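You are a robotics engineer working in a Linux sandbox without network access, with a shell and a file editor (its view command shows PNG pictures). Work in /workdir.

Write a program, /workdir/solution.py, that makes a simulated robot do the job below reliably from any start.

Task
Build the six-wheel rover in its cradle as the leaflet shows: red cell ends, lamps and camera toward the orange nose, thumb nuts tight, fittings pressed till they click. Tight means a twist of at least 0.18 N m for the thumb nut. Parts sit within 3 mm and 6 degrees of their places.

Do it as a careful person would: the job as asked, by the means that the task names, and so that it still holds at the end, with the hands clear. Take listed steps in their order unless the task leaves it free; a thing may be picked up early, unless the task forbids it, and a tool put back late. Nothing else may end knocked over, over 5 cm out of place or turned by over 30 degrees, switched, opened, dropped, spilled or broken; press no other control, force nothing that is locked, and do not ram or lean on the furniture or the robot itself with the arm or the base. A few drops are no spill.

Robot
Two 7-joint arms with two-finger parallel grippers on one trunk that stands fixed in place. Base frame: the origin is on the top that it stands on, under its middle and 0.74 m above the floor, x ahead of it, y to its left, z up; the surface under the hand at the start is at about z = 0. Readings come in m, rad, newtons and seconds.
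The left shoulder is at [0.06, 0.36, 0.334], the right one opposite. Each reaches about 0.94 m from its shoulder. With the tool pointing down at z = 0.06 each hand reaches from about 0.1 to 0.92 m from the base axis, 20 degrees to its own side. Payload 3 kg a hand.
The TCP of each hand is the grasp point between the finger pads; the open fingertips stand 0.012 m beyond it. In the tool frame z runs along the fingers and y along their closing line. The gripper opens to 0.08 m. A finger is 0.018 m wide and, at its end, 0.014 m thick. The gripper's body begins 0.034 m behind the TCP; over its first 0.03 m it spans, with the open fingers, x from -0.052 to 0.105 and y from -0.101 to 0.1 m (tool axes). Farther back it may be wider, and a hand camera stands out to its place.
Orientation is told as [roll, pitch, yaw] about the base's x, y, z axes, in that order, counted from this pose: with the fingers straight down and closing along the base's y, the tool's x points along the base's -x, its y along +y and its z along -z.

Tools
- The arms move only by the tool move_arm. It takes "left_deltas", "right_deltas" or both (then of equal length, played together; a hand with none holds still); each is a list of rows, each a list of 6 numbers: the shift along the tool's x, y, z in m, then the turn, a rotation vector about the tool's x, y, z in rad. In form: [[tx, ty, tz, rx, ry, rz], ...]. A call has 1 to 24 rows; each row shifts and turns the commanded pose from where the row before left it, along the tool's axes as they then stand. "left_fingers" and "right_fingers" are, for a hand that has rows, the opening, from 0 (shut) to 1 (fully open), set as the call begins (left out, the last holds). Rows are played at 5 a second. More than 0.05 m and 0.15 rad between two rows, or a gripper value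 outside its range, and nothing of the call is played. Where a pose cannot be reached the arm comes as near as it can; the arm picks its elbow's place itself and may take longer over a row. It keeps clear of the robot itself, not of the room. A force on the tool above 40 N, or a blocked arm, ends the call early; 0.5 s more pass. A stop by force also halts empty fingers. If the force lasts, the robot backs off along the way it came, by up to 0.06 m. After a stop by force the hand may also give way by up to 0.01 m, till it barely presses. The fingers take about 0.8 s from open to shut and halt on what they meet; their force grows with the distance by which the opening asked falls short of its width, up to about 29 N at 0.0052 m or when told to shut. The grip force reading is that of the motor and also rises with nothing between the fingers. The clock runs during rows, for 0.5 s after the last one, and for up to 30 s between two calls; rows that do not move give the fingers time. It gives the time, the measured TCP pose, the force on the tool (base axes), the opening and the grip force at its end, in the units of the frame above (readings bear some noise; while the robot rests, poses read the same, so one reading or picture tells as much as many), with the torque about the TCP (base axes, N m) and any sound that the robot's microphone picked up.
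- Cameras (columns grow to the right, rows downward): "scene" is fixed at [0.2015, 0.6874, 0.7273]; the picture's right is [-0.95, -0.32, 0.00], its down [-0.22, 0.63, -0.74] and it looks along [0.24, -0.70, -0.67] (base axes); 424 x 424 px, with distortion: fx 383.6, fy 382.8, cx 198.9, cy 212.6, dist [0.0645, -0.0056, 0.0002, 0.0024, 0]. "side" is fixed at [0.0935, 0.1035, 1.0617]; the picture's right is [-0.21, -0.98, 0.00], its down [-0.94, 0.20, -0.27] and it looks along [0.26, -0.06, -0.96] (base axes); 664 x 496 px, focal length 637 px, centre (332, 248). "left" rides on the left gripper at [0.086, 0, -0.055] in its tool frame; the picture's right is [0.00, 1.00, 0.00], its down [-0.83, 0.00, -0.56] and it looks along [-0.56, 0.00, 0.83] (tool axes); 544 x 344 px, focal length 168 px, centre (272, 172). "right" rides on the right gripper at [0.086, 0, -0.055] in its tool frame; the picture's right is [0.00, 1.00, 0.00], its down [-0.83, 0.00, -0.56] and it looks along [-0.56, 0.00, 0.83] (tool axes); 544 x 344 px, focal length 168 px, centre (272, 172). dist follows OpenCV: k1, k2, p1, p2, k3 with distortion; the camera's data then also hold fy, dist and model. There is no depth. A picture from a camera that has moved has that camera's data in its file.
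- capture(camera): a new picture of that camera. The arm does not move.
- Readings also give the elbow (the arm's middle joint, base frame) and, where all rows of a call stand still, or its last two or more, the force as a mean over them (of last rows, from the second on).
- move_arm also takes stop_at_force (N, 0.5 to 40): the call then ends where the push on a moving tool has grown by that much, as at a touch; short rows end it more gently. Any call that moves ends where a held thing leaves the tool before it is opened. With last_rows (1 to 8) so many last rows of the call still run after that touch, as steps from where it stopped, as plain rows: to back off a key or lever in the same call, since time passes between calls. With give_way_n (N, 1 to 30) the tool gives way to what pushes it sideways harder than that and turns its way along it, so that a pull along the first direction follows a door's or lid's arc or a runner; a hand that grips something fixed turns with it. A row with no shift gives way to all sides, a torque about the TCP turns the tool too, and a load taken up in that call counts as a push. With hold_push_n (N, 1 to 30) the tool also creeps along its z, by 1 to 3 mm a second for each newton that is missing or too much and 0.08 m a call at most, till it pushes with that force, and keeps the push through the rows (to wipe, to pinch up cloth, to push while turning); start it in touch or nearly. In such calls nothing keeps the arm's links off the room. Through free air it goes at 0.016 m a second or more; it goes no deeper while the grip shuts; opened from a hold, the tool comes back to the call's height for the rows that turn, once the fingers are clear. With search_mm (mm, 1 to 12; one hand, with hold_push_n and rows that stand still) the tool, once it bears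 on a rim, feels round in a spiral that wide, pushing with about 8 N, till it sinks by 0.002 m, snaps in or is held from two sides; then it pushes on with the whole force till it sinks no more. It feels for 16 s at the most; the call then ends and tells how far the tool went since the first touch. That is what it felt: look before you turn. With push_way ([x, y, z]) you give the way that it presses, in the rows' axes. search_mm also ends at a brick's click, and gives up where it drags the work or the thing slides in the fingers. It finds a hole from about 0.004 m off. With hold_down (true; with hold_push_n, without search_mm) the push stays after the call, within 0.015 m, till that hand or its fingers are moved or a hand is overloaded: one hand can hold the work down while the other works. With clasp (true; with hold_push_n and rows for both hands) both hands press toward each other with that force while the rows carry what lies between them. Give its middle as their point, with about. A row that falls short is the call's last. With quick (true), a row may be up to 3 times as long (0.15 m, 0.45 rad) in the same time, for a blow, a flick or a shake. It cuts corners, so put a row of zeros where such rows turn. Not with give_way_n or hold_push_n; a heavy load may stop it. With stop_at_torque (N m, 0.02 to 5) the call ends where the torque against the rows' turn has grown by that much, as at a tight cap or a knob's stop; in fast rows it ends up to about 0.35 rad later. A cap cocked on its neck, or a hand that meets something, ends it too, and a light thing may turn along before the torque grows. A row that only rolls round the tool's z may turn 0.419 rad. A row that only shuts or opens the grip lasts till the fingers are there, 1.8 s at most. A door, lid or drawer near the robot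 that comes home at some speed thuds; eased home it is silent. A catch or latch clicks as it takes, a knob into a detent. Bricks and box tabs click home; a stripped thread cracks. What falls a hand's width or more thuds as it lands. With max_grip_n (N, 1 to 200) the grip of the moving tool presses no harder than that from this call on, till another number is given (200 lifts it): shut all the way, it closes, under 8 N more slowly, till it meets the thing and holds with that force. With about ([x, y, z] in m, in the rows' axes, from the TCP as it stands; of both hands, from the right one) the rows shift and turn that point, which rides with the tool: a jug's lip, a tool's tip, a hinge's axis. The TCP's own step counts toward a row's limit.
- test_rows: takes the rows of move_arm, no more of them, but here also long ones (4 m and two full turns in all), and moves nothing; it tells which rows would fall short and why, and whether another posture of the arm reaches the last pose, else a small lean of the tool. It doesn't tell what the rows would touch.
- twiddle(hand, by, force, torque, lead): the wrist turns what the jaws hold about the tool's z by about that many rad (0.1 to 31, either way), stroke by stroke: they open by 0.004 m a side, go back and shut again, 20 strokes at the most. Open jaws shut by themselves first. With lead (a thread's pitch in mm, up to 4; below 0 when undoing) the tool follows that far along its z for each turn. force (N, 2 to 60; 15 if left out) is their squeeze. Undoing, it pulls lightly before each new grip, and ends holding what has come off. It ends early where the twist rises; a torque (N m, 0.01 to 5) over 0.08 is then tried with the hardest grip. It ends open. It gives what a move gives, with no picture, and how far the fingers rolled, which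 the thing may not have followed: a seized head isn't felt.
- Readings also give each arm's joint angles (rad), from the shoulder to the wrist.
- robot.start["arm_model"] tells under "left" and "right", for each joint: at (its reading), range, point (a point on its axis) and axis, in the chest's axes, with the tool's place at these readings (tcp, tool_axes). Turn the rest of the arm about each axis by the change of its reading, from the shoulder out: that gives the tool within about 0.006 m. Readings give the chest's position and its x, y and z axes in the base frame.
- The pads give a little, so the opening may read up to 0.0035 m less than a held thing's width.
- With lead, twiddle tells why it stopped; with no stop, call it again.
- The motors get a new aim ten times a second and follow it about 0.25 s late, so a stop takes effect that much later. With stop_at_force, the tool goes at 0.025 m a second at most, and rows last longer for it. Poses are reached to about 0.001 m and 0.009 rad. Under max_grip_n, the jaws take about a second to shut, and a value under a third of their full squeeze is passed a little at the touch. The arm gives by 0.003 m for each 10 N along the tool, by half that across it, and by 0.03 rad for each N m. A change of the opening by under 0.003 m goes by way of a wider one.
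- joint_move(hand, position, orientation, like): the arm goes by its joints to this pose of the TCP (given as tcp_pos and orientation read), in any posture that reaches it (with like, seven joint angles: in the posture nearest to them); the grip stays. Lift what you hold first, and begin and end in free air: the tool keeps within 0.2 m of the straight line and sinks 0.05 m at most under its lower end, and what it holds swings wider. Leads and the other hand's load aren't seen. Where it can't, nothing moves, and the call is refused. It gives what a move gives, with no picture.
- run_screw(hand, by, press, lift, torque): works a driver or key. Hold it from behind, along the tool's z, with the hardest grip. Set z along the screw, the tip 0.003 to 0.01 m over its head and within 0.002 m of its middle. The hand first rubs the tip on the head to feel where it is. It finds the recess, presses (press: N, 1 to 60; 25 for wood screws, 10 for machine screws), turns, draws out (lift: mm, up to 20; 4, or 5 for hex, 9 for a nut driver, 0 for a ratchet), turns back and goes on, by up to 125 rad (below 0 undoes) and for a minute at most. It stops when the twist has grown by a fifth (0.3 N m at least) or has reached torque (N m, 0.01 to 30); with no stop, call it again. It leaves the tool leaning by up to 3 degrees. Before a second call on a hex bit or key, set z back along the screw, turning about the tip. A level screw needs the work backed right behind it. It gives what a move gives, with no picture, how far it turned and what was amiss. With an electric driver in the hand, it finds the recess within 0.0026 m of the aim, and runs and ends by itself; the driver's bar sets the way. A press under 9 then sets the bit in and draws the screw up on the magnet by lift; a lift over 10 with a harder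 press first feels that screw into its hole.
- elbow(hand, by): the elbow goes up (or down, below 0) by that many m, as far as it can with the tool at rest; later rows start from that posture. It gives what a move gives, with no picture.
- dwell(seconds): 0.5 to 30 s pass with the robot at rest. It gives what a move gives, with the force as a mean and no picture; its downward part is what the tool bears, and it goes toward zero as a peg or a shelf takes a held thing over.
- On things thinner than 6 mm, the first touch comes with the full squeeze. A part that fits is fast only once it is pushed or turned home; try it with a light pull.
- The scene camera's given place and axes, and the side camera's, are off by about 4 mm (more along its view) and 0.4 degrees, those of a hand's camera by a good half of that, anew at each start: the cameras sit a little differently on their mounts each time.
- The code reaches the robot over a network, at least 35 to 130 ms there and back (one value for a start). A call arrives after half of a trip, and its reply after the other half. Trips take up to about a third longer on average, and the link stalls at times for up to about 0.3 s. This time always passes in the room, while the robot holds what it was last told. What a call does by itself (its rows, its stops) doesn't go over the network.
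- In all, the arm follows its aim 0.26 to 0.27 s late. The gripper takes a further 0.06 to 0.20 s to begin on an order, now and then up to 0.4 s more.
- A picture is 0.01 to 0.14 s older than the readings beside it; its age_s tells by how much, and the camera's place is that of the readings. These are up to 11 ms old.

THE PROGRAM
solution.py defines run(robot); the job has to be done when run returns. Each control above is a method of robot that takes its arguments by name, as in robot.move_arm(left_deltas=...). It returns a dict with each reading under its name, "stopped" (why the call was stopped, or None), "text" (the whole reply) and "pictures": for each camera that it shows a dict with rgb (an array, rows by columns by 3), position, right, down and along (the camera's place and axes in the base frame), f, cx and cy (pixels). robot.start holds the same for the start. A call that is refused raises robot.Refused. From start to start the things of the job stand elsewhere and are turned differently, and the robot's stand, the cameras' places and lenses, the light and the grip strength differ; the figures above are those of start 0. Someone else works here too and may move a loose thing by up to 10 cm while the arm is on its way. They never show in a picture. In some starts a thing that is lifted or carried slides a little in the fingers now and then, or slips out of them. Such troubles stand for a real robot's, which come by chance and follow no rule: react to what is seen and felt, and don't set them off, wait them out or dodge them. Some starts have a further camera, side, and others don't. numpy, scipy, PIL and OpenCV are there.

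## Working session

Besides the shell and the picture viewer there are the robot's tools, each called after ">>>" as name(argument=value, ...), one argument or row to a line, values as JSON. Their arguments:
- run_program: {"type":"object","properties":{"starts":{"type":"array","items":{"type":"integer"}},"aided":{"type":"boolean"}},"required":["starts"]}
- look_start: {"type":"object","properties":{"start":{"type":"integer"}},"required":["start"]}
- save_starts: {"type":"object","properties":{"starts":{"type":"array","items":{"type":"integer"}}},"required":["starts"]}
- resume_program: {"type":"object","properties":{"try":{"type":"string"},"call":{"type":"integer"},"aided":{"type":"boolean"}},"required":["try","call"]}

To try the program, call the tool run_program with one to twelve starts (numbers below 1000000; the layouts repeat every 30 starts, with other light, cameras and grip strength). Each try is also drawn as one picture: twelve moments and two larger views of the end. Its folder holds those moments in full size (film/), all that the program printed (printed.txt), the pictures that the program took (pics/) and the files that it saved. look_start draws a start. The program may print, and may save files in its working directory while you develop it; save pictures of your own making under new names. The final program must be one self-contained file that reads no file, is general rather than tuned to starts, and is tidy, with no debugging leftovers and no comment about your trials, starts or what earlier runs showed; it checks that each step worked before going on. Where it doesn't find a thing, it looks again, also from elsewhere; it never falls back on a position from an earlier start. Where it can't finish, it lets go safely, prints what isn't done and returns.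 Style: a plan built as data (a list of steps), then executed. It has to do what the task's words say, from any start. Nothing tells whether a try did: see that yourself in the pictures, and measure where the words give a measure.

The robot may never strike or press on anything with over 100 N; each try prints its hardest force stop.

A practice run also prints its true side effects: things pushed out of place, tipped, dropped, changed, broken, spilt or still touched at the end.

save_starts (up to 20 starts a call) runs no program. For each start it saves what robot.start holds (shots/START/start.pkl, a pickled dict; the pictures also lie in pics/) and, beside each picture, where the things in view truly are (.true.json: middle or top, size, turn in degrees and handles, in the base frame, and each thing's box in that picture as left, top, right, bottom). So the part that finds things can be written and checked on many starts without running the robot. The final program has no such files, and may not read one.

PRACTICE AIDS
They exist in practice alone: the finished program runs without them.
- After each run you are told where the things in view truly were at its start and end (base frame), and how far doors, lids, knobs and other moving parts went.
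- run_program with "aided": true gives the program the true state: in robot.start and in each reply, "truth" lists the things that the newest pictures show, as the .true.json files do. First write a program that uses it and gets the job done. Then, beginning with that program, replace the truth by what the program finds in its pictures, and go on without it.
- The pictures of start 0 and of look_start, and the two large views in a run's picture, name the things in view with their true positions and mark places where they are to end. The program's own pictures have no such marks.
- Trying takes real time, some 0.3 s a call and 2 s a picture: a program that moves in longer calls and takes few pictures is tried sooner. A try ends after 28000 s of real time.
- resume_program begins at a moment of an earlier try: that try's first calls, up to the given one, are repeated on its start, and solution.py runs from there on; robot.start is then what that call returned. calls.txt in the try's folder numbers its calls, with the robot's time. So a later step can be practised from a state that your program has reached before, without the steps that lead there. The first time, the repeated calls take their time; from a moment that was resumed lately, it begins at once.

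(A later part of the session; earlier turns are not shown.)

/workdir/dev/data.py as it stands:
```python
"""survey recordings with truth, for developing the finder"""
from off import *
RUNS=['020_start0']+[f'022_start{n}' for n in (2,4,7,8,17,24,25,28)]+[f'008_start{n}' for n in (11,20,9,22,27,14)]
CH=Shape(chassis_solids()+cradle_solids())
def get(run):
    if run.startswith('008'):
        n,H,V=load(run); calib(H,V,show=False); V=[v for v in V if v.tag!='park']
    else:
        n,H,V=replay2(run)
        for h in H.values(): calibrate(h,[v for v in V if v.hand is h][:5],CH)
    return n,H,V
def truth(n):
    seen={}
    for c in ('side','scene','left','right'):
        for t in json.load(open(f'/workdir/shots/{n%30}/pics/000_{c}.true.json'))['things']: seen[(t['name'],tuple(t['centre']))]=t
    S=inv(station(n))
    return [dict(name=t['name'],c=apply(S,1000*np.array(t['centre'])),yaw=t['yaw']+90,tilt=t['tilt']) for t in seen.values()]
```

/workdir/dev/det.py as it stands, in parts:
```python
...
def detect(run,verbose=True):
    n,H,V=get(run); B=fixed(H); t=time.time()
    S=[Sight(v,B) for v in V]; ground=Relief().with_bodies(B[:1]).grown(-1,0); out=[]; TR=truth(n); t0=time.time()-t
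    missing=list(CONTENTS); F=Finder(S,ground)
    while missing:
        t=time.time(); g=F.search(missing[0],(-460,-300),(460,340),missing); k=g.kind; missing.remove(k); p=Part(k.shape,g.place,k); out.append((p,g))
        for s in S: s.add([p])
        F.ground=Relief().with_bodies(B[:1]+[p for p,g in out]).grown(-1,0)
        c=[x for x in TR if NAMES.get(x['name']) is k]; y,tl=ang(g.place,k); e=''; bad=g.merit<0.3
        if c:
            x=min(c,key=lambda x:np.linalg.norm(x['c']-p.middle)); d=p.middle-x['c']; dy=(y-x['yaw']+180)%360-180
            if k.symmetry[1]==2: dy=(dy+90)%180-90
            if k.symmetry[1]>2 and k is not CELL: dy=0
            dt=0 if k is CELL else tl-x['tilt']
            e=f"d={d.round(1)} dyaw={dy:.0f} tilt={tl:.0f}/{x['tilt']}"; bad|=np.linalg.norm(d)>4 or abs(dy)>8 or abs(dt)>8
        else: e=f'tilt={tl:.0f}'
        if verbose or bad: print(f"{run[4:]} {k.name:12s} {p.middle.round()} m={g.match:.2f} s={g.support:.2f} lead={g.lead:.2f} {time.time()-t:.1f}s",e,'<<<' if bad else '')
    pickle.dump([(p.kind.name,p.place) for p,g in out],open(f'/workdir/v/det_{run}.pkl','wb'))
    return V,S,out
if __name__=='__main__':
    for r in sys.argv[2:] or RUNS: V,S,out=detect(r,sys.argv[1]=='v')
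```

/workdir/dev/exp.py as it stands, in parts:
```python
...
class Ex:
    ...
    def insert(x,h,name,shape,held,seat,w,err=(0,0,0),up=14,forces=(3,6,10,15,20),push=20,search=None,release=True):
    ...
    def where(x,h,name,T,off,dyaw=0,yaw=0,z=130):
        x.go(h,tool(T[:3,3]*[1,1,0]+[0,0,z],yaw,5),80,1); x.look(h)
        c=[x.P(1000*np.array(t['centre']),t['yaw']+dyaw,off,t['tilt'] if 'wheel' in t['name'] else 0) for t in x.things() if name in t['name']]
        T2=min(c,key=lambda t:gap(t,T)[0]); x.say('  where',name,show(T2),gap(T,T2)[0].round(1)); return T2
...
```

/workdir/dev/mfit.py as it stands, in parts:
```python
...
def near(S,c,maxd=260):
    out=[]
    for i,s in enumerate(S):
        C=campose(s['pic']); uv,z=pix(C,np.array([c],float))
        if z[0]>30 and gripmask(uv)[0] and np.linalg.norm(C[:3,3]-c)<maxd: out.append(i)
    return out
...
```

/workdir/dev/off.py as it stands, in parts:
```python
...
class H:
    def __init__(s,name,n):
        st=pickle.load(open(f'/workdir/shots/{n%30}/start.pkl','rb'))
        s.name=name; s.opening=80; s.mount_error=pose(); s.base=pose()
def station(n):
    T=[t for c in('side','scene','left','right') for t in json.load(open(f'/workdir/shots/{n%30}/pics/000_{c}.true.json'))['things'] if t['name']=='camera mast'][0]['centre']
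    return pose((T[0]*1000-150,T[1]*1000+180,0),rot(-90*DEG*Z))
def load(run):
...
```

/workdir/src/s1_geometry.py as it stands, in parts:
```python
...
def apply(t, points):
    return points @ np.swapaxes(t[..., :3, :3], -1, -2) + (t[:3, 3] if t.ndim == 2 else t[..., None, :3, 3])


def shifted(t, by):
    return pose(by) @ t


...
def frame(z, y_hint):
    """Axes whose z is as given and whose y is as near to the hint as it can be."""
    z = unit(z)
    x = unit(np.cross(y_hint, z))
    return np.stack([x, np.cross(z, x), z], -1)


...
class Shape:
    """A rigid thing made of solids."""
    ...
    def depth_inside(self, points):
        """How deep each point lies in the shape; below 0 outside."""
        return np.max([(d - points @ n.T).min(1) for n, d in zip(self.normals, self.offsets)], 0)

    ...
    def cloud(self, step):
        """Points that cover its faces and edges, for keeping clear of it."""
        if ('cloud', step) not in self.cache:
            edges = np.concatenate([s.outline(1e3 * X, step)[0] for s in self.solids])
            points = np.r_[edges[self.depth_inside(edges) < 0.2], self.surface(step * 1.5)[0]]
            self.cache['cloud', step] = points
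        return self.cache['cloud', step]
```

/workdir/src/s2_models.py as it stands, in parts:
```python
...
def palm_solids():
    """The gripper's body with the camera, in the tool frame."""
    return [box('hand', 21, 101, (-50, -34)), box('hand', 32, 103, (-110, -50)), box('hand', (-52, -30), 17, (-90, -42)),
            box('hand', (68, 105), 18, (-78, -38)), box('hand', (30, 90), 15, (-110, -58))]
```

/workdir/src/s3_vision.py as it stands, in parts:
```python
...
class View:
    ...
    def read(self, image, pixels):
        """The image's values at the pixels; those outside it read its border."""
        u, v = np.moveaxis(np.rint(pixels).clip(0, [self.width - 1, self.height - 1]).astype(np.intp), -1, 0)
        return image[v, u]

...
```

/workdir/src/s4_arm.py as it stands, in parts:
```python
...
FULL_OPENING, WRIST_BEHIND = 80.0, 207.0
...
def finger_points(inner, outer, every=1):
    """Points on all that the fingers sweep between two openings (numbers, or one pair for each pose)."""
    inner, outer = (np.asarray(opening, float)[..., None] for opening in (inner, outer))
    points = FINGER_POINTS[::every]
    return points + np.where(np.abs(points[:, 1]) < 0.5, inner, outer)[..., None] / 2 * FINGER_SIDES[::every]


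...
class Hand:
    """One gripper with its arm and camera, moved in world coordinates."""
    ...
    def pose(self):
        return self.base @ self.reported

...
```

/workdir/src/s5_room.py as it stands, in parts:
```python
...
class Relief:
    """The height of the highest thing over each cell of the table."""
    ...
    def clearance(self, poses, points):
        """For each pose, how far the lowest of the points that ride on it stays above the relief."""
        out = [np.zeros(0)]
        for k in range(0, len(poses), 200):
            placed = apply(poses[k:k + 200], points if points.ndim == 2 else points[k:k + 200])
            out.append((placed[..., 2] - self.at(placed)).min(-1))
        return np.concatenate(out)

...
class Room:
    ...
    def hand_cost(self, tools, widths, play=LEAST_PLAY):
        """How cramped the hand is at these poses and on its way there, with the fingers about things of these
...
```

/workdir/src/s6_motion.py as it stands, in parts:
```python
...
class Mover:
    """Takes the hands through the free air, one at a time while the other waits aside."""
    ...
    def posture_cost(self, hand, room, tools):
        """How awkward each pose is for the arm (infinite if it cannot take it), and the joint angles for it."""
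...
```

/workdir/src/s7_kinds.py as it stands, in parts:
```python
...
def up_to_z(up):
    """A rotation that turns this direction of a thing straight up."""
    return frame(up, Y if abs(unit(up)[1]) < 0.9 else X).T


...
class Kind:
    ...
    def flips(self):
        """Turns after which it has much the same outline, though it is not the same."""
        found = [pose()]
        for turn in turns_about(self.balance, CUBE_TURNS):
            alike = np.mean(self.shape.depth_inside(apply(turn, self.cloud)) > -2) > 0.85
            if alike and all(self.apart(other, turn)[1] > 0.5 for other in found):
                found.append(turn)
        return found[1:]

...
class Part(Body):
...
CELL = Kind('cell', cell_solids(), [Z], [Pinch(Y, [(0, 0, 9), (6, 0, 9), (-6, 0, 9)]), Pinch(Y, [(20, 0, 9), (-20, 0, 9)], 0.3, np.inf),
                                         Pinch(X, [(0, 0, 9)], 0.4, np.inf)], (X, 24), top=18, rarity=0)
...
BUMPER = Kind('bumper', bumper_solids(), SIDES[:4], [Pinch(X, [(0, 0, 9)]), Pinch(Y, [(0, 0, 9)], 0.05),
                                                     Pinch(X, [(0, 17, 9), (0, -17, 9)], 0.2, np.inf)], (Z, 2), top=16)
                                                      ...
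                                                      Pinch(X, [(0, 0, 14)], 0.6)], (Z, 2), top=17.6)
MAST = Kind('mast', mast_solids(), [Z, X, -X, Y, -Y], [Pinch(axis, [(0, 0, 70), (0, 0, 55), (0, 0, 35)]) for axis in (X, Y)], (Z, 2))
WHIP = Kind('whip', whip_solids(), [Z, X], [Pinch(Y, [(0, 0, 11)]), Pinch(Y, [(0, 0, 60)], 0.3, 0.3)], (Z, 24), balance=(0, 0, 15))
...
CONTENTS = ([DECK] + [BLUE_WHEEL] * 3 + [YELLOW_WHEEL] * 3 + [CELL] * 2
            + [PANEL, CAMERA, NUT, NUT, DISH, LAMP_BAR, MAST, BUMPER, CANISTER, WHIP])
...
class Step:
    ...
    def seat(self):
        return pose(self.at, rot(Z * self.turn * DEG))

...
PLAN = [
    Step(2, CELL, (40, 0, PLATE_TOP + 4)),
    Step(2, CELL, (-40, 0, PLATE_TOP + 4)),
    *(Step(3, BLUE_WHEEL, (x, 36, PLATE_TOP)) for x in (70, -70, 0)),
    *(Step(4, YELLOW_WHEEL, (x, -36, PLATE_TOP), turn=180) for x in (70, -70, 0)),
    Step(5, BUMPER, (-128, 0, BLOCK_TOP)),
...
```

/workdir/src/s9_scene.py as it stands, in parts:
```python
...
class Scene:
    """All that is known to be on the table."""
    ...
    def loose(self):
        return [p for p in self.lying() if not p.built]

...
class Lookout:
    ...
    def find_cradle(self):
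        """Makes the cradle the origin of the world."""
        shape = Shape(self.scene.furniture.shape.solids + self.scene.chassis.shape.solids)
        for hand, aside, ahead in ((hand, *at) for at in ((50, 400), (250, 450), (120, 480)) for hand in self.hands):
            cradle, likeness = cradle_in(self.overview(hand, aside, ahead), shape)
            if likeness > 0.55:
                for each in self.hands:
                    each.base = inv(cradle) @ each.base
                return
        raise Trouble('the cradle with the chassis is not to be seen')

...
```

```bash
cd /workdir/src; export OMP_NUM_THREADS=1 OPENBLAS_NUM_THREADS=1; sed -i 's/apply(turn, self.cloud)) > -2) > 0.85/apply(turn, self.samples[0])) > -2) > 0.87/' s7_kinds.py; sed -i 's/likeness > 0.55/likeness > 0.65/' s9_scene.py
cat > s10_planning.py <<'E'
from s9_scene import *  # SECTION

# ======================================================================================
# Choosing how to hold a part, so that it can be both picked up and built in, if need be
# after it has been put down and taken anew.  Costs are on one scale; infinite is impossible.
# ======================================================================================

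PAD_HALF_WIDTH, PAD_BACK, PAD_TIP = 9.0, -5.0, 12.0
STEEPEST, REGRASP_COST, NUT_PLAY = 62 * DEG, 1.2, 7.0
PALM = Shape(palm_solids())


@dataclass
class Grasps:
    """Tool poses in a part's frame, with the width between the pads and the costs of each."""
    tools: np.ndarray
    widths: np.ndarray
    costs: np.ndarray
    fitting_costs: np.ndarray

    def __getitem__(self, chosen):
        return Grasps(*(column[chosen] for column in vars(self).values()))

    def with_turns(self, turns):
        """Each of them after each of the turns."""
        repeated = self[np.tile(np.arange(len(self.tools)), len(turns))]
        repeated.tools = (turns[:, None] @ self.tools).reshape(-1, 4, 4)
        return repeated


def squeeze(points):
    """For a part's points in the tool frame: the y of the middle between the shut pads, the width there and how
    deep in the fingers they bear.  None if they would get no sure hold."""
    x, y, z = points[np.abs(points[:, 0]) < PAD_HALF_WIDTH + 2.5].T

    def under_pad(margin):
        return (np.abs(x) < PAD_HALF_WIDTH + margin) & (z > PAD_BACK - min(margin, 0)) & (z < PAD_TIP + margin)

    sure, possible = under_pad(-3), under_pad(1.5)
    if not sure.any() or np.ptp(y[possible]) > min(np.ptp(y[sure]) + 0.5, FULL_OPENING - 4):
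        return None
    middle, width = (y[sure].max() + y[sure].min()) / 2, np.ptp(y[sure])
    if np.any((z <= PAD_BACK) & (np.abs(y - middle) > width / 2 + 1.6)):
        return None
    contacts = [np.c_[x, z][under_pad(0) & (side * (y - middle) > width / 2 - 0.3)] for side in BOTH]
    if np.linalg.norm(contacts[0].mean(0) - contacts[1].mean(0)) > 4:
        return None
    return middle, width, PAD_TIP - max(contact[:, 1].min() for contact in contacts)


@functools.cache
def grasps_of(kind):
    found = []
    for pinch in kind.pinches:
        first = frame(np.cross(pinch.axis, X if abs(pinch.axis[0]) < 0.9 else Y), pinch.axis)
        for point, angle, back in itertools.product(pinch.points, range(0, 360, 10), (0, 3, 6, 9)):
            tool = pose(point, first @ rot(Y * angle * DEG)) @ pose(-back * Z)
            hold = squeeze(apply(inv(tool), kind.shape.cloud(1.5)))
            if hold:
                middle, width, depth = hold
                for way in (tool @ pose(middle * Y, rot(half * np.pi * Z)) for half in (0, 1)):
                    if PALM.depth_inside(apply(inv(way), kind.cloud)).max() < -2:
                        found.append((way, width, pinch.cost + 0.3 * max(0, 1 - depth / 12), pinch.fitting_cost))
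    return Grasps(*map(np.array, zip(*found)))


def slope_cost(tools):
    slope = np.arccos(np.clip(-tools[..., 2, 2], -1, 1))
    return np.where(slope < STEEPEST, 0.9 * slope ** 2, np.inf)


@functools.cache
def table_costs(kind):
    """For each of a kind's ways to rest, the cost of each grasp on a clear table."""
    grasps, out = grasps_of(kind), []
    turned = grasps.with_turns(kind.turns)
    for up in kind.rests:
        tools = pose(-(kind.cloud @ up).min() * Z, up_to_z(up)) @ turned.tools
        upward = tools[:, 2, :3]
        lowest = np.minimum((upward @ np.array([(x, 0, PAD_TIP) for x in (-9, 9)]).T).min(1) - np.abs(upward[:, 1]) * (turned.widths / 2 + 20),
                            (upward @ PALM.corners.reshape(-1, 3).T).min(1) - 3)
        out.append(np.where(tools[:, 2, 3] + lowest > 1.5, slope_cost(tools), np.inf).reshape(len(kind.turns), -1).min(0))
    return np.array(out) + grasps.costs


@dataclass
class Choice:
    """A pose of a hand about a part."""
    cost: float
    hand: Hand
    tool: np.ndarray
    joints: np.ndarray
    width: float
    place: np.ndarray       # of the part


class Planner:
    """Plans the handling of parts of one kind that are to go to one seat, or with no seat just out of the way."""

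    def __init__(self, mover, scene, kind, seat=None):
        self.mover, self.scene, self.kind, self.seat = mover, scene, kind, seat
        self.grasps, on_table = grasps_of(kind), table_costs(kind)
        at_seat = {hand: np.zeros(len(self.grasps.tools)) for hand in mover.hands} if seat is None else self.seat_costs()
        via_table = np.inf
        for _ in range(4):
            self.rest_costs = (on_table + np.minimum(np.min(list(at_seat.values()), 0), via_table)).min(1)
            via_table = REGRASP_COST + (on_table + self.rest_costs[:, None]).min(0)
        self.onward = {hand: np.minimum(costs, via_table) for hand, costs in at_seat.items()}

    def arm_costs(self, hand, room, tools):
        """The posture costs of many poses; those that are nearly alike share one."""
        keys = np.c_[tools[:, :3, 1:3].reshape(-1, 6) * 5, tools[:, :3, 3] / 60].round()
        _, first, which = np.unique(keys, axis=0, return_index=True, return_inverse=True)
        return self.mover.posture_cost(hand, room, tools[first])[0][which.ravel()]

    def fitting_costs(self, room, tools, widths):
        """The hand's costs at the seat.  About a nut it has to stand straight and be free to turn."""
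        cost = 1.5 * slope_cost(tools)
        if self.kind.fastening != 'screw':
            upright = np.isfinite(cost)
            cost[upright] += room.hand_cost(tools[upright], widths[upright])
            return cost
        cost[-tools[:, 2, 2] < np.cos(4 * DEG)] = np.inf
        for k in np.nonzero(np.isfinite(cost))[0]:
            strokes = tools[k] @ pose(0.7 * -Z, rot(np.outer(np.arange(12), Z) * np.pi / 6))
            cost[k] += room.hand_cost(strokes, np.full(12, widths[k]), NUT_PLAY).max()
        return cost

    def seat_costs(self):
        room, turns = self.scene.room(), self.kind.turns
        grasps = self.grasps.with_turns(turns)
        tools, cost = self.seat @ grasps.tools, grasps.fitting_costs.copy()
        fit = np.isfinite(cost)
        cost[fit] += self.fitting_costs(room, tools[fit], grasps.widths[fit])
        fit, by_hand = np.isfinite(cost), {hand: cost.copy() for hand in self.mover.hands}
        for hand, total in by_hand.items():
            total[fit] += self.arm_costs(hand, room, tools[fit])
        return {hand: total.reshape(len(turns), -1).min(0) for hand, total in by_hand.items()}

    def cheapest(self, room, tools, widths, places, bounds, hand_cost=None):
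        """The best choice among the poses; bounds holds, for each hand, what each costs before hand and arm are tried."""
        least, best = np.min(list(bounds.values()), 0), None
        order = np.argsort(least)[:np.isfinite(least).sum()]
        for batch in np.array_split(order, len(order) // 250 + 1):
            if not len(batch) or (best and least[batch[0]] > best.cost - 0.1):
                break
            cramped = (hand_cost or room.hand_cost)(tools[batch], widths[batch])
            for hand, bound in bounds.items():
                total = bound[batch] + cramped
                free = np.nonzero(total < (best.cost if best else np.inf))[0]
                total = total[free] + self.arm_costs(hand, room, tools[batch[free]])
                few = free[np.argsort(total)[:6]]
                cost, joints = self.mover.posture_cost(hand, room, tools[batch[few]])
                for c, k, q in zip(cost + bound[batch[few]] + cramped[few], batch[few], joints):
                    if c < (best.cost if best else np.inf):
                        best = Choice(c, hand, tools[k], q, widths[k], places[k])
        return best

    def pick(self, place, room):
        """The best way to pick up a part that lies there, or None."""
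        turns = self.kind.turns
        grasps = self.grasps.with_turns(turns)
        tools, places = place @ grasps.tools, np.repeat(place @ turns, len(self.grasps.tools), 0)
        bounds = {hand: slope_cost(tools) + grasps.costs + np.tile(onward, len(turns)) + 0.03 * (hand in self.mover.parked)
                  for hand, onward in self.onward.items()}
        return self.cheapest(room, tools, grasps.widths, places, bounds)

    def fitting(self, hand, width):
        """The best way to bring what the hand holds to the seat, or None."""
        room, places = self.scene.room(), self.seat @ self.kind.turns
        tools = places @ inv(hand.held)
        held_as = self.grasps.tools[:, :3] - inv(hand.held)[:3]
        nearest = np.argmin(np.linalg.norm(held_as[..., 3], axis=1) / 8 + np.linalg.norm(held_as[..., :3], axis=(1, 2)))
        bounds = {hand: self.grasps.fitting_costs[nearest] + 0.03 * gap(hand.pose, tools)[1]}
        return self.cheapest(room, tools, np.full(len(tools), width), places, bounds, functools.partial(self.fitting_costs, room))

    def clear_spots(self, near):
        """Level places on the table and the mat with the most room round them, and a cost for each."""
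        heights = self.scene.room().tight.heights[::3, ::3]
        level = ndimage.maximum_filter(heights, 3) - ndimage.minimum_filter(heights, 3) < 1
        flat, free = (3 * ndimage.distance_transform_edt(mask) for mask in (level & (heights < 13), heights < 20))
        xs, ys = (np.arange(n) * 3 + corner for n, corner in zip(heights.shape, Relief.CORNER))
        points = np.stack(np.broadcast_arrays(xs[:, None], ys, heights - 0.8), -1)
        cost = (1 - (free - self.kind.radius) / 70).clip(0) + np.linalg.norm(points[..., :2] - near[:2], axis=-1) / 1500
        cost[(flat < 0.85 * self.kind.radius) | (np.abs(points[..., 0]) > 400) | (np.abs(points[..., 1] - 10) > 230)] = np.inf
        spots = []
        while len(spots) < 10 and np.isfinite(cost.min()):
            best = np.unravel_index(cost.argmin(), cost.shape)
            spots.append((points[best], 0.4 * cost[best]))
            cost[np.linalg.norm(points[..., :2] - points[best][:2], axis=-1) < 55] = np.inf
        return spots

    def put_down(self, hand, width, away_from=None):
        """The best way to put down what the hand holds, so that it can be taken anew, or None."""
        kind, room, choices = self.kind, self.scene.room(), []
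        ways = np.array([pose(-(kind.cloud @ up).min() * Z, rot(Z * yaw * DEG) @ up_to_z(up)) @ kind.turns
                         for up in kind.rests for yaw in range(0, 360, 30)]).reshape(-1, 4, 4)
        ways[:, :2, 3] -= (ways[:, :3, :3] @ kind.middle + ways[:, :3, 3])[:, :2]
        costs = slope_cost(ways @ inv(hand.held)) + np.repeat(self.rest_costs.clip(0, 9), len(ways) // len(kind.rests))
        for spot, cost in self.clear_spots(hand.pose[:3, 3]):
            if away_from is None or np.linalg.norm((spot - away_from)[:2]) > 120:
                places = shifted(ways, spot)
                choices.append(self.cheapest(room, places @ inv(hand.held), np.full(len(ways), width), places, {hand: costs + cost}))
        choices = sorted(filter(None, choices), key=lambda choice: choice.cost)[:4]
        for choice in choices:
            again = self.pick(choice.place, room)
            choice.cost += 0.7 * again.cost if again else 20
        return min(choices, key=lambda choice: choice.cost, default=None)
E
cd ../dev; cat > plan.py <<'E'
"""plays the plan offline on recorded detections"""
from data import *
from s10_planning import *
from s4_arm import Hand
K={k.name:k for k in CONTENTS}
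def play(run,verbose):
    n=int(run.split('start')[-1])
    class Rb: start=pickle.load(open(f'/workdir/shots/{n%30}/start.pkl','rb'))
    hands=[Hand(Rb,h) for h in('left','right')]
    for h in hands: h.base=inv(station(n))
    sc=Scene(hands); sc.unseen=[]; sc.parts=[Part(K[a].shape,T,K[a]) for a,T in pickle.load(open(f'/workdir/v/det_{run}.pkl','rb'))]; mv=Mover(Rb,hands,sc); T0=time.time(); line=[]
    tl=lambda T:np.arccos(-T[2,2].clip(-1,1))/DEG
    for st in PLAN:
        t=time.time(); seat=([p.place for p in sc.parts if p.kind is st.on]+[pose()])[0]@st.seat; pl=Planner(mv,sc,st.kind,seat); t1=time.time()-t; txt=''; tot=0
        for k in range(5):
            opts=[(pl.pick(p.place,sc.room(p)),p) for p in sc.loose() if p.kind is st.kind]; p=opts[0][1]; opts=[o for o in opts if o[0]]
            if not opts: txt+=f' NO PICK {p.middle.round()}'; tot=99; break
            c,p=min(opts,key=lambda o:o[0].cost); h=c.hand; h.load=p; h.held=inv(c.tool)@c.place; h.reported=inv(h.base)@c.tool; tot=tot or c.cost
            txt+=f' [{h.name[0]} {p.middle.round().astype(int).tolist()} c={c.cost:.2f} tilt {tl(c.tool):.0f} w={c.width:.0f} g={inv(h.held)[:3,3].round().astype(int).tolist()}]'
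            f=pl.fitting(h,c.width)
            if f: txt+=f' fit c={f.cost:.2f} tilt {tl(f.tool):.0f}'; h.load=None; break
            d=pl.put_down(h,c.width); h.load=None
            if not d: txt+=' NO PUT'; tot=99; break
            p.place=d.place; txt+=f' put tilt {tl(d.tool):.0f} up={d.place[2,:3].round(1).tolist()}'
        else: tot=99
        p.place=seat; p.built=True; line.append(f'{tot:.1f}'+'*'*k)
        if verbose or tot>4: print(f'{run[4:]} {st.kind.name:12s} {t1:.1f}+{time.time()-t-t1:.1f}s',txt)
    print(run[4:],' '.join(line),'%.0fs'%(time.time()-T0),flush=True)
if __name__=='__main__':
    if sys.argv[1]=='v':
        for k in dict.fromkeys(CONTENTS): t=time.time(); g=grasps_of(k); table_costs(k); print(k.name,len(g.tools),'%.1fs'%(time.time()-t),end='; ')
        print()
    for r in sys.argv[2:] or RUNS: play(r,sys.argv[1]=='v')
E
python3 plan.py v 020_start0
```

```text
deck 116 0.2s; blue wheel 2144 1.1s; yellow wheel 2144 1.0s; cell 1476 0.3s; solar panel 958 0.4s; camera 858 0.2s; thumb nut 576 0.1s; dish 440 0.1s; lamp bar 1360 0.4s; mast 668 0.3s; bumper 1020 0.2s; canister 380 0.1s; whip 272 0.1s; 
start0 cell         0.1+0.2s  [r [-269, -181, 9] c=1.22 tilt 9 w=18 g=[-8, 0, 18]] fit c=0.25 tilt 18
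start0 cell         0.1+0.1s  NO PICK [-318.   38.   19.]
start0 blue wheel   0.1+0.3s  [l [195, 49, 38] c=0.49 tilt 9 w=18 g=[-20, 26, 40]] fit c=0.35 tilt 0
start0 blue wheel   0.1+0.1s  [l [118, -132, 28] c=0.52 tilt 8 w=18 g=[20, 26, 40]] fit c=0.39 tilt 0
start0 blue wheel   0.1+0.1s  [l [62, -159, 26] c=2.54 tilt 44 w=18 g=[26, 26, 38]] fit c=1.55 tilt 40
start0 yellow wheel 0.1+0.3s  [r [-275, -37, 39] c=0.58 tilt 1 w=18 g=[20, 26, 40]] fit c=0.34 tilt 0
start0 yellow wheel 0.1+0.1s  [r [-115, -124, 28] c=0.49 tilt 8 w=18 g=[-20, 26, 40]] fit c=0.31 tilt 0
start0 yellow wheel 0.1+0.5s  [l [-288, 216, 25] c=2.18 tilt 32 w=57 g=[0, 32, 18]] put tilt 10 up=[0.0, 0.5, 0.9] [l [-312, 240, 22] c=0.37 tilt 10 w=34 g=[0, -3, 22]] fit c=0.44 tilt 20
start0 bumper       0.1+0.0s  NO PICK [-180.  -74.   19.]
start0 lamp bar     0.1+0.1s  [l [344, -106, 20] c=0.25 tilt 9 w=56 g=[1, 0, 16]] fit c=0.30 tilt 10
start0 deck         0.1+0.1s  [l [-9, 136, 37] c=0.17 tilt 10 w=59 g=[0, 1, 24]] fit c=0.04 tilt 10
start0 thumb nut    0.6+0.2s  [r [-229, 25, 17] c=0.29 tilt 1 w=24 g=[0, 0, 20]] fit c=0.14 tilt 0
start0 thumb nut    0.7+0.1s  [l [-340, 120, 17] c=0.31 tilt 0 w=24 g=[0, 0, 14]] fit c=0.00 tilt 0
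start0 canister     0.4+0.1s  [r [293, 158, 27] c=0.00 tilt 1 w=25 g=[0, 0, 26]] fit c=0.01 tilt 0
start0 solar panel  0.1+0.1s  [r [378, 164, 19] c=0.00 tilt 1 w=55 g=[0, 0, 17]] fit c=0.04 tilt 0
start0 dish         0.2+0.1s  [r [411, 65, 17] c=0.85 tilt 42 w=42 g=[2, 0, 36]] fit c=0.41 tilt 30
start0 whip         0.3+0.1s  [r [-222, 144, 49] c=0.60 tilt 1 w=7 g=[0, 0, 69]] fit c=0.30 tilt 0
start0 mast         0.1+0.1s  [l [180, 149, 55] c=0.00 tilt 0 w=16 g=[0, 0, 79]] fit c=0.00 tilt 0
start0 camera       0.1+0.1s  [r [334, 27, 21] c=0.45 tilt 11 w=42 g=[-1, 0, 15]] fit c=0.14 tilt 10
start0 1.2 99.0 0.5 0.5 2.5 0.6 0.5 2.2* 99.0 0.3 0.2 0.3 0.3 0.0 0.0 0.9 0.6 0.0 0.4 6s
```

```bash
cd /workdir/src; export OMP_NUM_THREADS=1 OPENBLAS_NUM_THREADS=1; python3 - <<'E'
s=open('s10_planning.py').read()
s=s.replace('''the y of the middle between the shut pads, the width there and how
    deep in the fingers they bear.  None if they would get no sure hold."""''','''the middle between the shut pads' contacts, the width there and how
    deep in the fingers they bear.  None if they would get no sure hold."""''')
s=s.replace("width / 2 + 1.6","width / 2 + RECESS").replace("PAD_HALF_WIDTH, PAD_BACK, PAD_TIP = 9.0, -5.0, 12.0","PAD_HALF_WIDTH, PAD_BACK, PAD_TIP, RECESS = 9.0, -5.0, 12.0, 2.3")
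s=s.replace("sure, possible = under_pad(-3), under_pad(1.5)","sure, possible = under_pad(-2.8), under_pad(1.2)")
s=s.replace("""    if np.linalg.norm(contacts[0].mean(0) - contacts[1].mean(0)) > 4:
        return None
    return middle, width,""","""    one, other = (contact.mean(0) for contact in contacts)
    if np.linalg.norm(one - other) > 4:
        return None
    return np.insert((one + other) / 2, 1, middle), width,""")
s=s.replace("""            if hold:
                middle, width, depth = hold
                for way in (tool @ pose(middle * Y, rot(half * np.pi * Z)) for half in (0, 1)):
                    if PALM.depth_inside(apply(inv(way), kind.cloud)).max() < -2:
                        found.append((way, width, pinch.cost + 0.3 * max(0, 1 - depth / 12), pinch.fitting_cost))
""","""            if hold and np.hypot(hold[0][0], hold[0][2] - back) < 8:
                middle, width, depth = hold
                cost = pinch.cost + 0.35 * max(0, 1 - depth / 12) + 0.007 * abs(apply(inv(tool), kind.balance)[0])
                for way in (tool @ pose(middle * Y, rot(half * np.pi * Z)) for half in (0, 1)):
                    if PALM.depth_inside(apply(inv(way), kind.cloud)).max() < -2:
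                        found.append((way, width, cost, pinch.fitting_cost))
""")
open('s10_planning.py','w').write(s)
s=open('s7_kinds.py').read()
s=s.replace("[(0, 0, 70), (0, 0, 55), (0, 0, 35)]","[(0, 0, 68), (0, 0, 55), (0, 0, 35)]")
open('s7_kinds.py','w').write(s)
E
cd ../dev; cat > t25.py <<'E'
from plan import *
run='020_start0'; n=0
class Rb: start=pickle.load(open(f'/workdir/shots/{n%30}/start.pkl','rb'))
hands=[Hand(Rb,h) for h in('left','right')]
for h in hands: h.base=inv(station(n))
sc=Scene(hands); sc.unseen=[]; sc.parts=[Part(K[a].shape,T,K[a]) for a,T in pickle.load(open(f'/workdir/v/det_{run}.pkl','rb'))]; mv=Mover(Rb,hands,sc)
for p in sc.parts:
    if p.kind in(CELL,BUMPER):
        g=grasps_of(p.kind).with_turns(p.kind.turns); T=p.place@g.tools; ok=np.isfinite(slope_cost(T)); T=T[ok]; w=g.widths[ok]; room=sc.room(p)
        f=room.tight.clearance(T,finger_points(w,w+5)); pl=room.easy.clearance(T,PALM_POINTS); c=room.hand_cost(T,w)
        print(p.kind.name,p.middle.round(),len(T),(f>0).sum(),(pl>0).sum(),((f>0)&(pl>0)).sum(),np.isfinite(c).sum(),np.minimum(f,pl).max(),[np.isfinite(mv.posture_cost(h,room,T[np.isfinite(c)])[0]).sum() for h in hands])
E
python3 t25.py
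```

```text
cell [-318.   38.   19.] 8972 268 124 0 0 -0.08381668492974015 [np.int64(0), np.int64(0)]
cell [-269. -181.    9.] 8986 632 226 38 38 4.970710223539037 [np.int64(0), np.int64(38)]
bumper [-180.  -74.   19.] 784 152 18 0 0 -0.9114085471910016 [np.int64(0), np.int64(0)]
```

```bash
cd /workdir/dev; export OMP_NUM_THREADS=1 OPENBLAS_NUM_THREADS=1; cat >> t25.py <<'E'
p=[p for p in sc.parts if p.kind is BUMPER][0]; print(p.place.round(2))
sc.parts=[q for q in sc.parts if 'wheel' not in q.kind.name]
g=grasps_of(p.kind).with_turns(p.kind.turns); T=p.place@g.tools; ok=-T[:,2,2]>0.99; T=T[ok]; w=g.widths[ok]; room=sc.room(p)
f=room.tight.clearance(T,finger_points(w,w+5)); pl=room.easy.clearance(T,PALM_POINTS); c=room.hand_cost(T,w)
for k in range(0,len(T),4):
    P=apply(T[k],PALM_POINTS); i=(P[:,2]-room.easy.at(P)).argmin(); print(T[k,:3,3].round(),w[k].round(),f[k].round(1),pl[k].round(1),P[i].round(),c[k].round(2),[mv.posture_cost(h,room,T[k:k+1])[0].round(2) for h in hands])
E
python3 t25.py
```

```text
cell [-318.   38.   19.] 8972 268 124 0 0 -0.08381668492974015 [np.int64(0), np.int64(0)]
cell [-269. -181.    9.] 8986 632 226 38 38 4.970710223539037 [np.int64(0), np.int64(38)]
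bumper [-180.  -74.   19.] 784 152 18 0 0 -0.9114085471910016 [np.int64(0), np.int64(0)]
[[  -0.87    0.5    -0.02 -179.83]
 [  -0.5    -0.87    0.01  -74.17]
 [  -0.01    0.02    1.     10.92]
 [   0.      0.      0.      1.  ]]
[-180.  -74.   20.] 18.0 -3.3 -11.7 [-102.   -5.   71.] inf [array([0.45]), array([0.])]
[-180.  -74.   26.] 18.0 2.7 -5.7 [-102.   -5.   77.] inf [array([0.41]), array([0.])]
[-180.  -74.   20.] 56.0 -20.2 -19.7 [-99.  -6.  63.] inf [array([0.45]), array([0.])]
[-180.  -74.   26.] 56.0 -14.2 -13.7 [-99.  -6.  69.] inf [array([0.43]), array([0.])]
[-172.  -89.   20.] 18.0 -3.0 -10.4 [-103.  -42.   55.] inf [array([0.45]), array([0.])]
[-172.  -89.   26.] 18.0 3.0 -4.4 [-103.  -42.   61.] inf [array([0.4]), array([0.])]
[-188.  -59.   20.] 18.0 -3.6 -10.8 [-106.   -1.   55.] inf [array([0.47]), array([0.])]
[-189.  -59.   26.] 18.0 2.4 -4.8 [-106.   -1.   61.] inf [array([0.44]), array([0.])]
[-180.  -74.   20.] 18.0 -3.3 -11.7 [-102.   -5.   71.] inf [array([0.45]), array([0.])]
[-180.  -74.   26.] 18.0 2.7 -5.7 [-102.   -5.   77.] inf [array([0.41]), array([0.])]
[-180.  -74.   20.] 56.0 -20.2 23.4 [-239.  -14.   52.] inf [array([0.45]), array([0.26])]
[-180.  -74.   26.] 56.0 -14.2 29.4 [-239.  -14.   58.] inf [array([0.41]), array([0.27])]
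[-188.  -59.   20.] 18.0 -3.6 -10.8 [-106.   -1.   55.] inf [array([0.47]), array([0.])]
[-189.  -59.   26.] 18.0 2.4 -4.8 [-106.   -1.   61.] inf [array([0.44]), array([0.])]
[-172.  -89.   20.] 18.0 -3.0 -10.4 [-103.  -42.   55.] inf [array([0.45]), array([0.])]
[-172.  -89.   26.] 18.0 3.0 -4.4 [-103.  -42.   61.] inf [array([0.4]), array([0.])]
```

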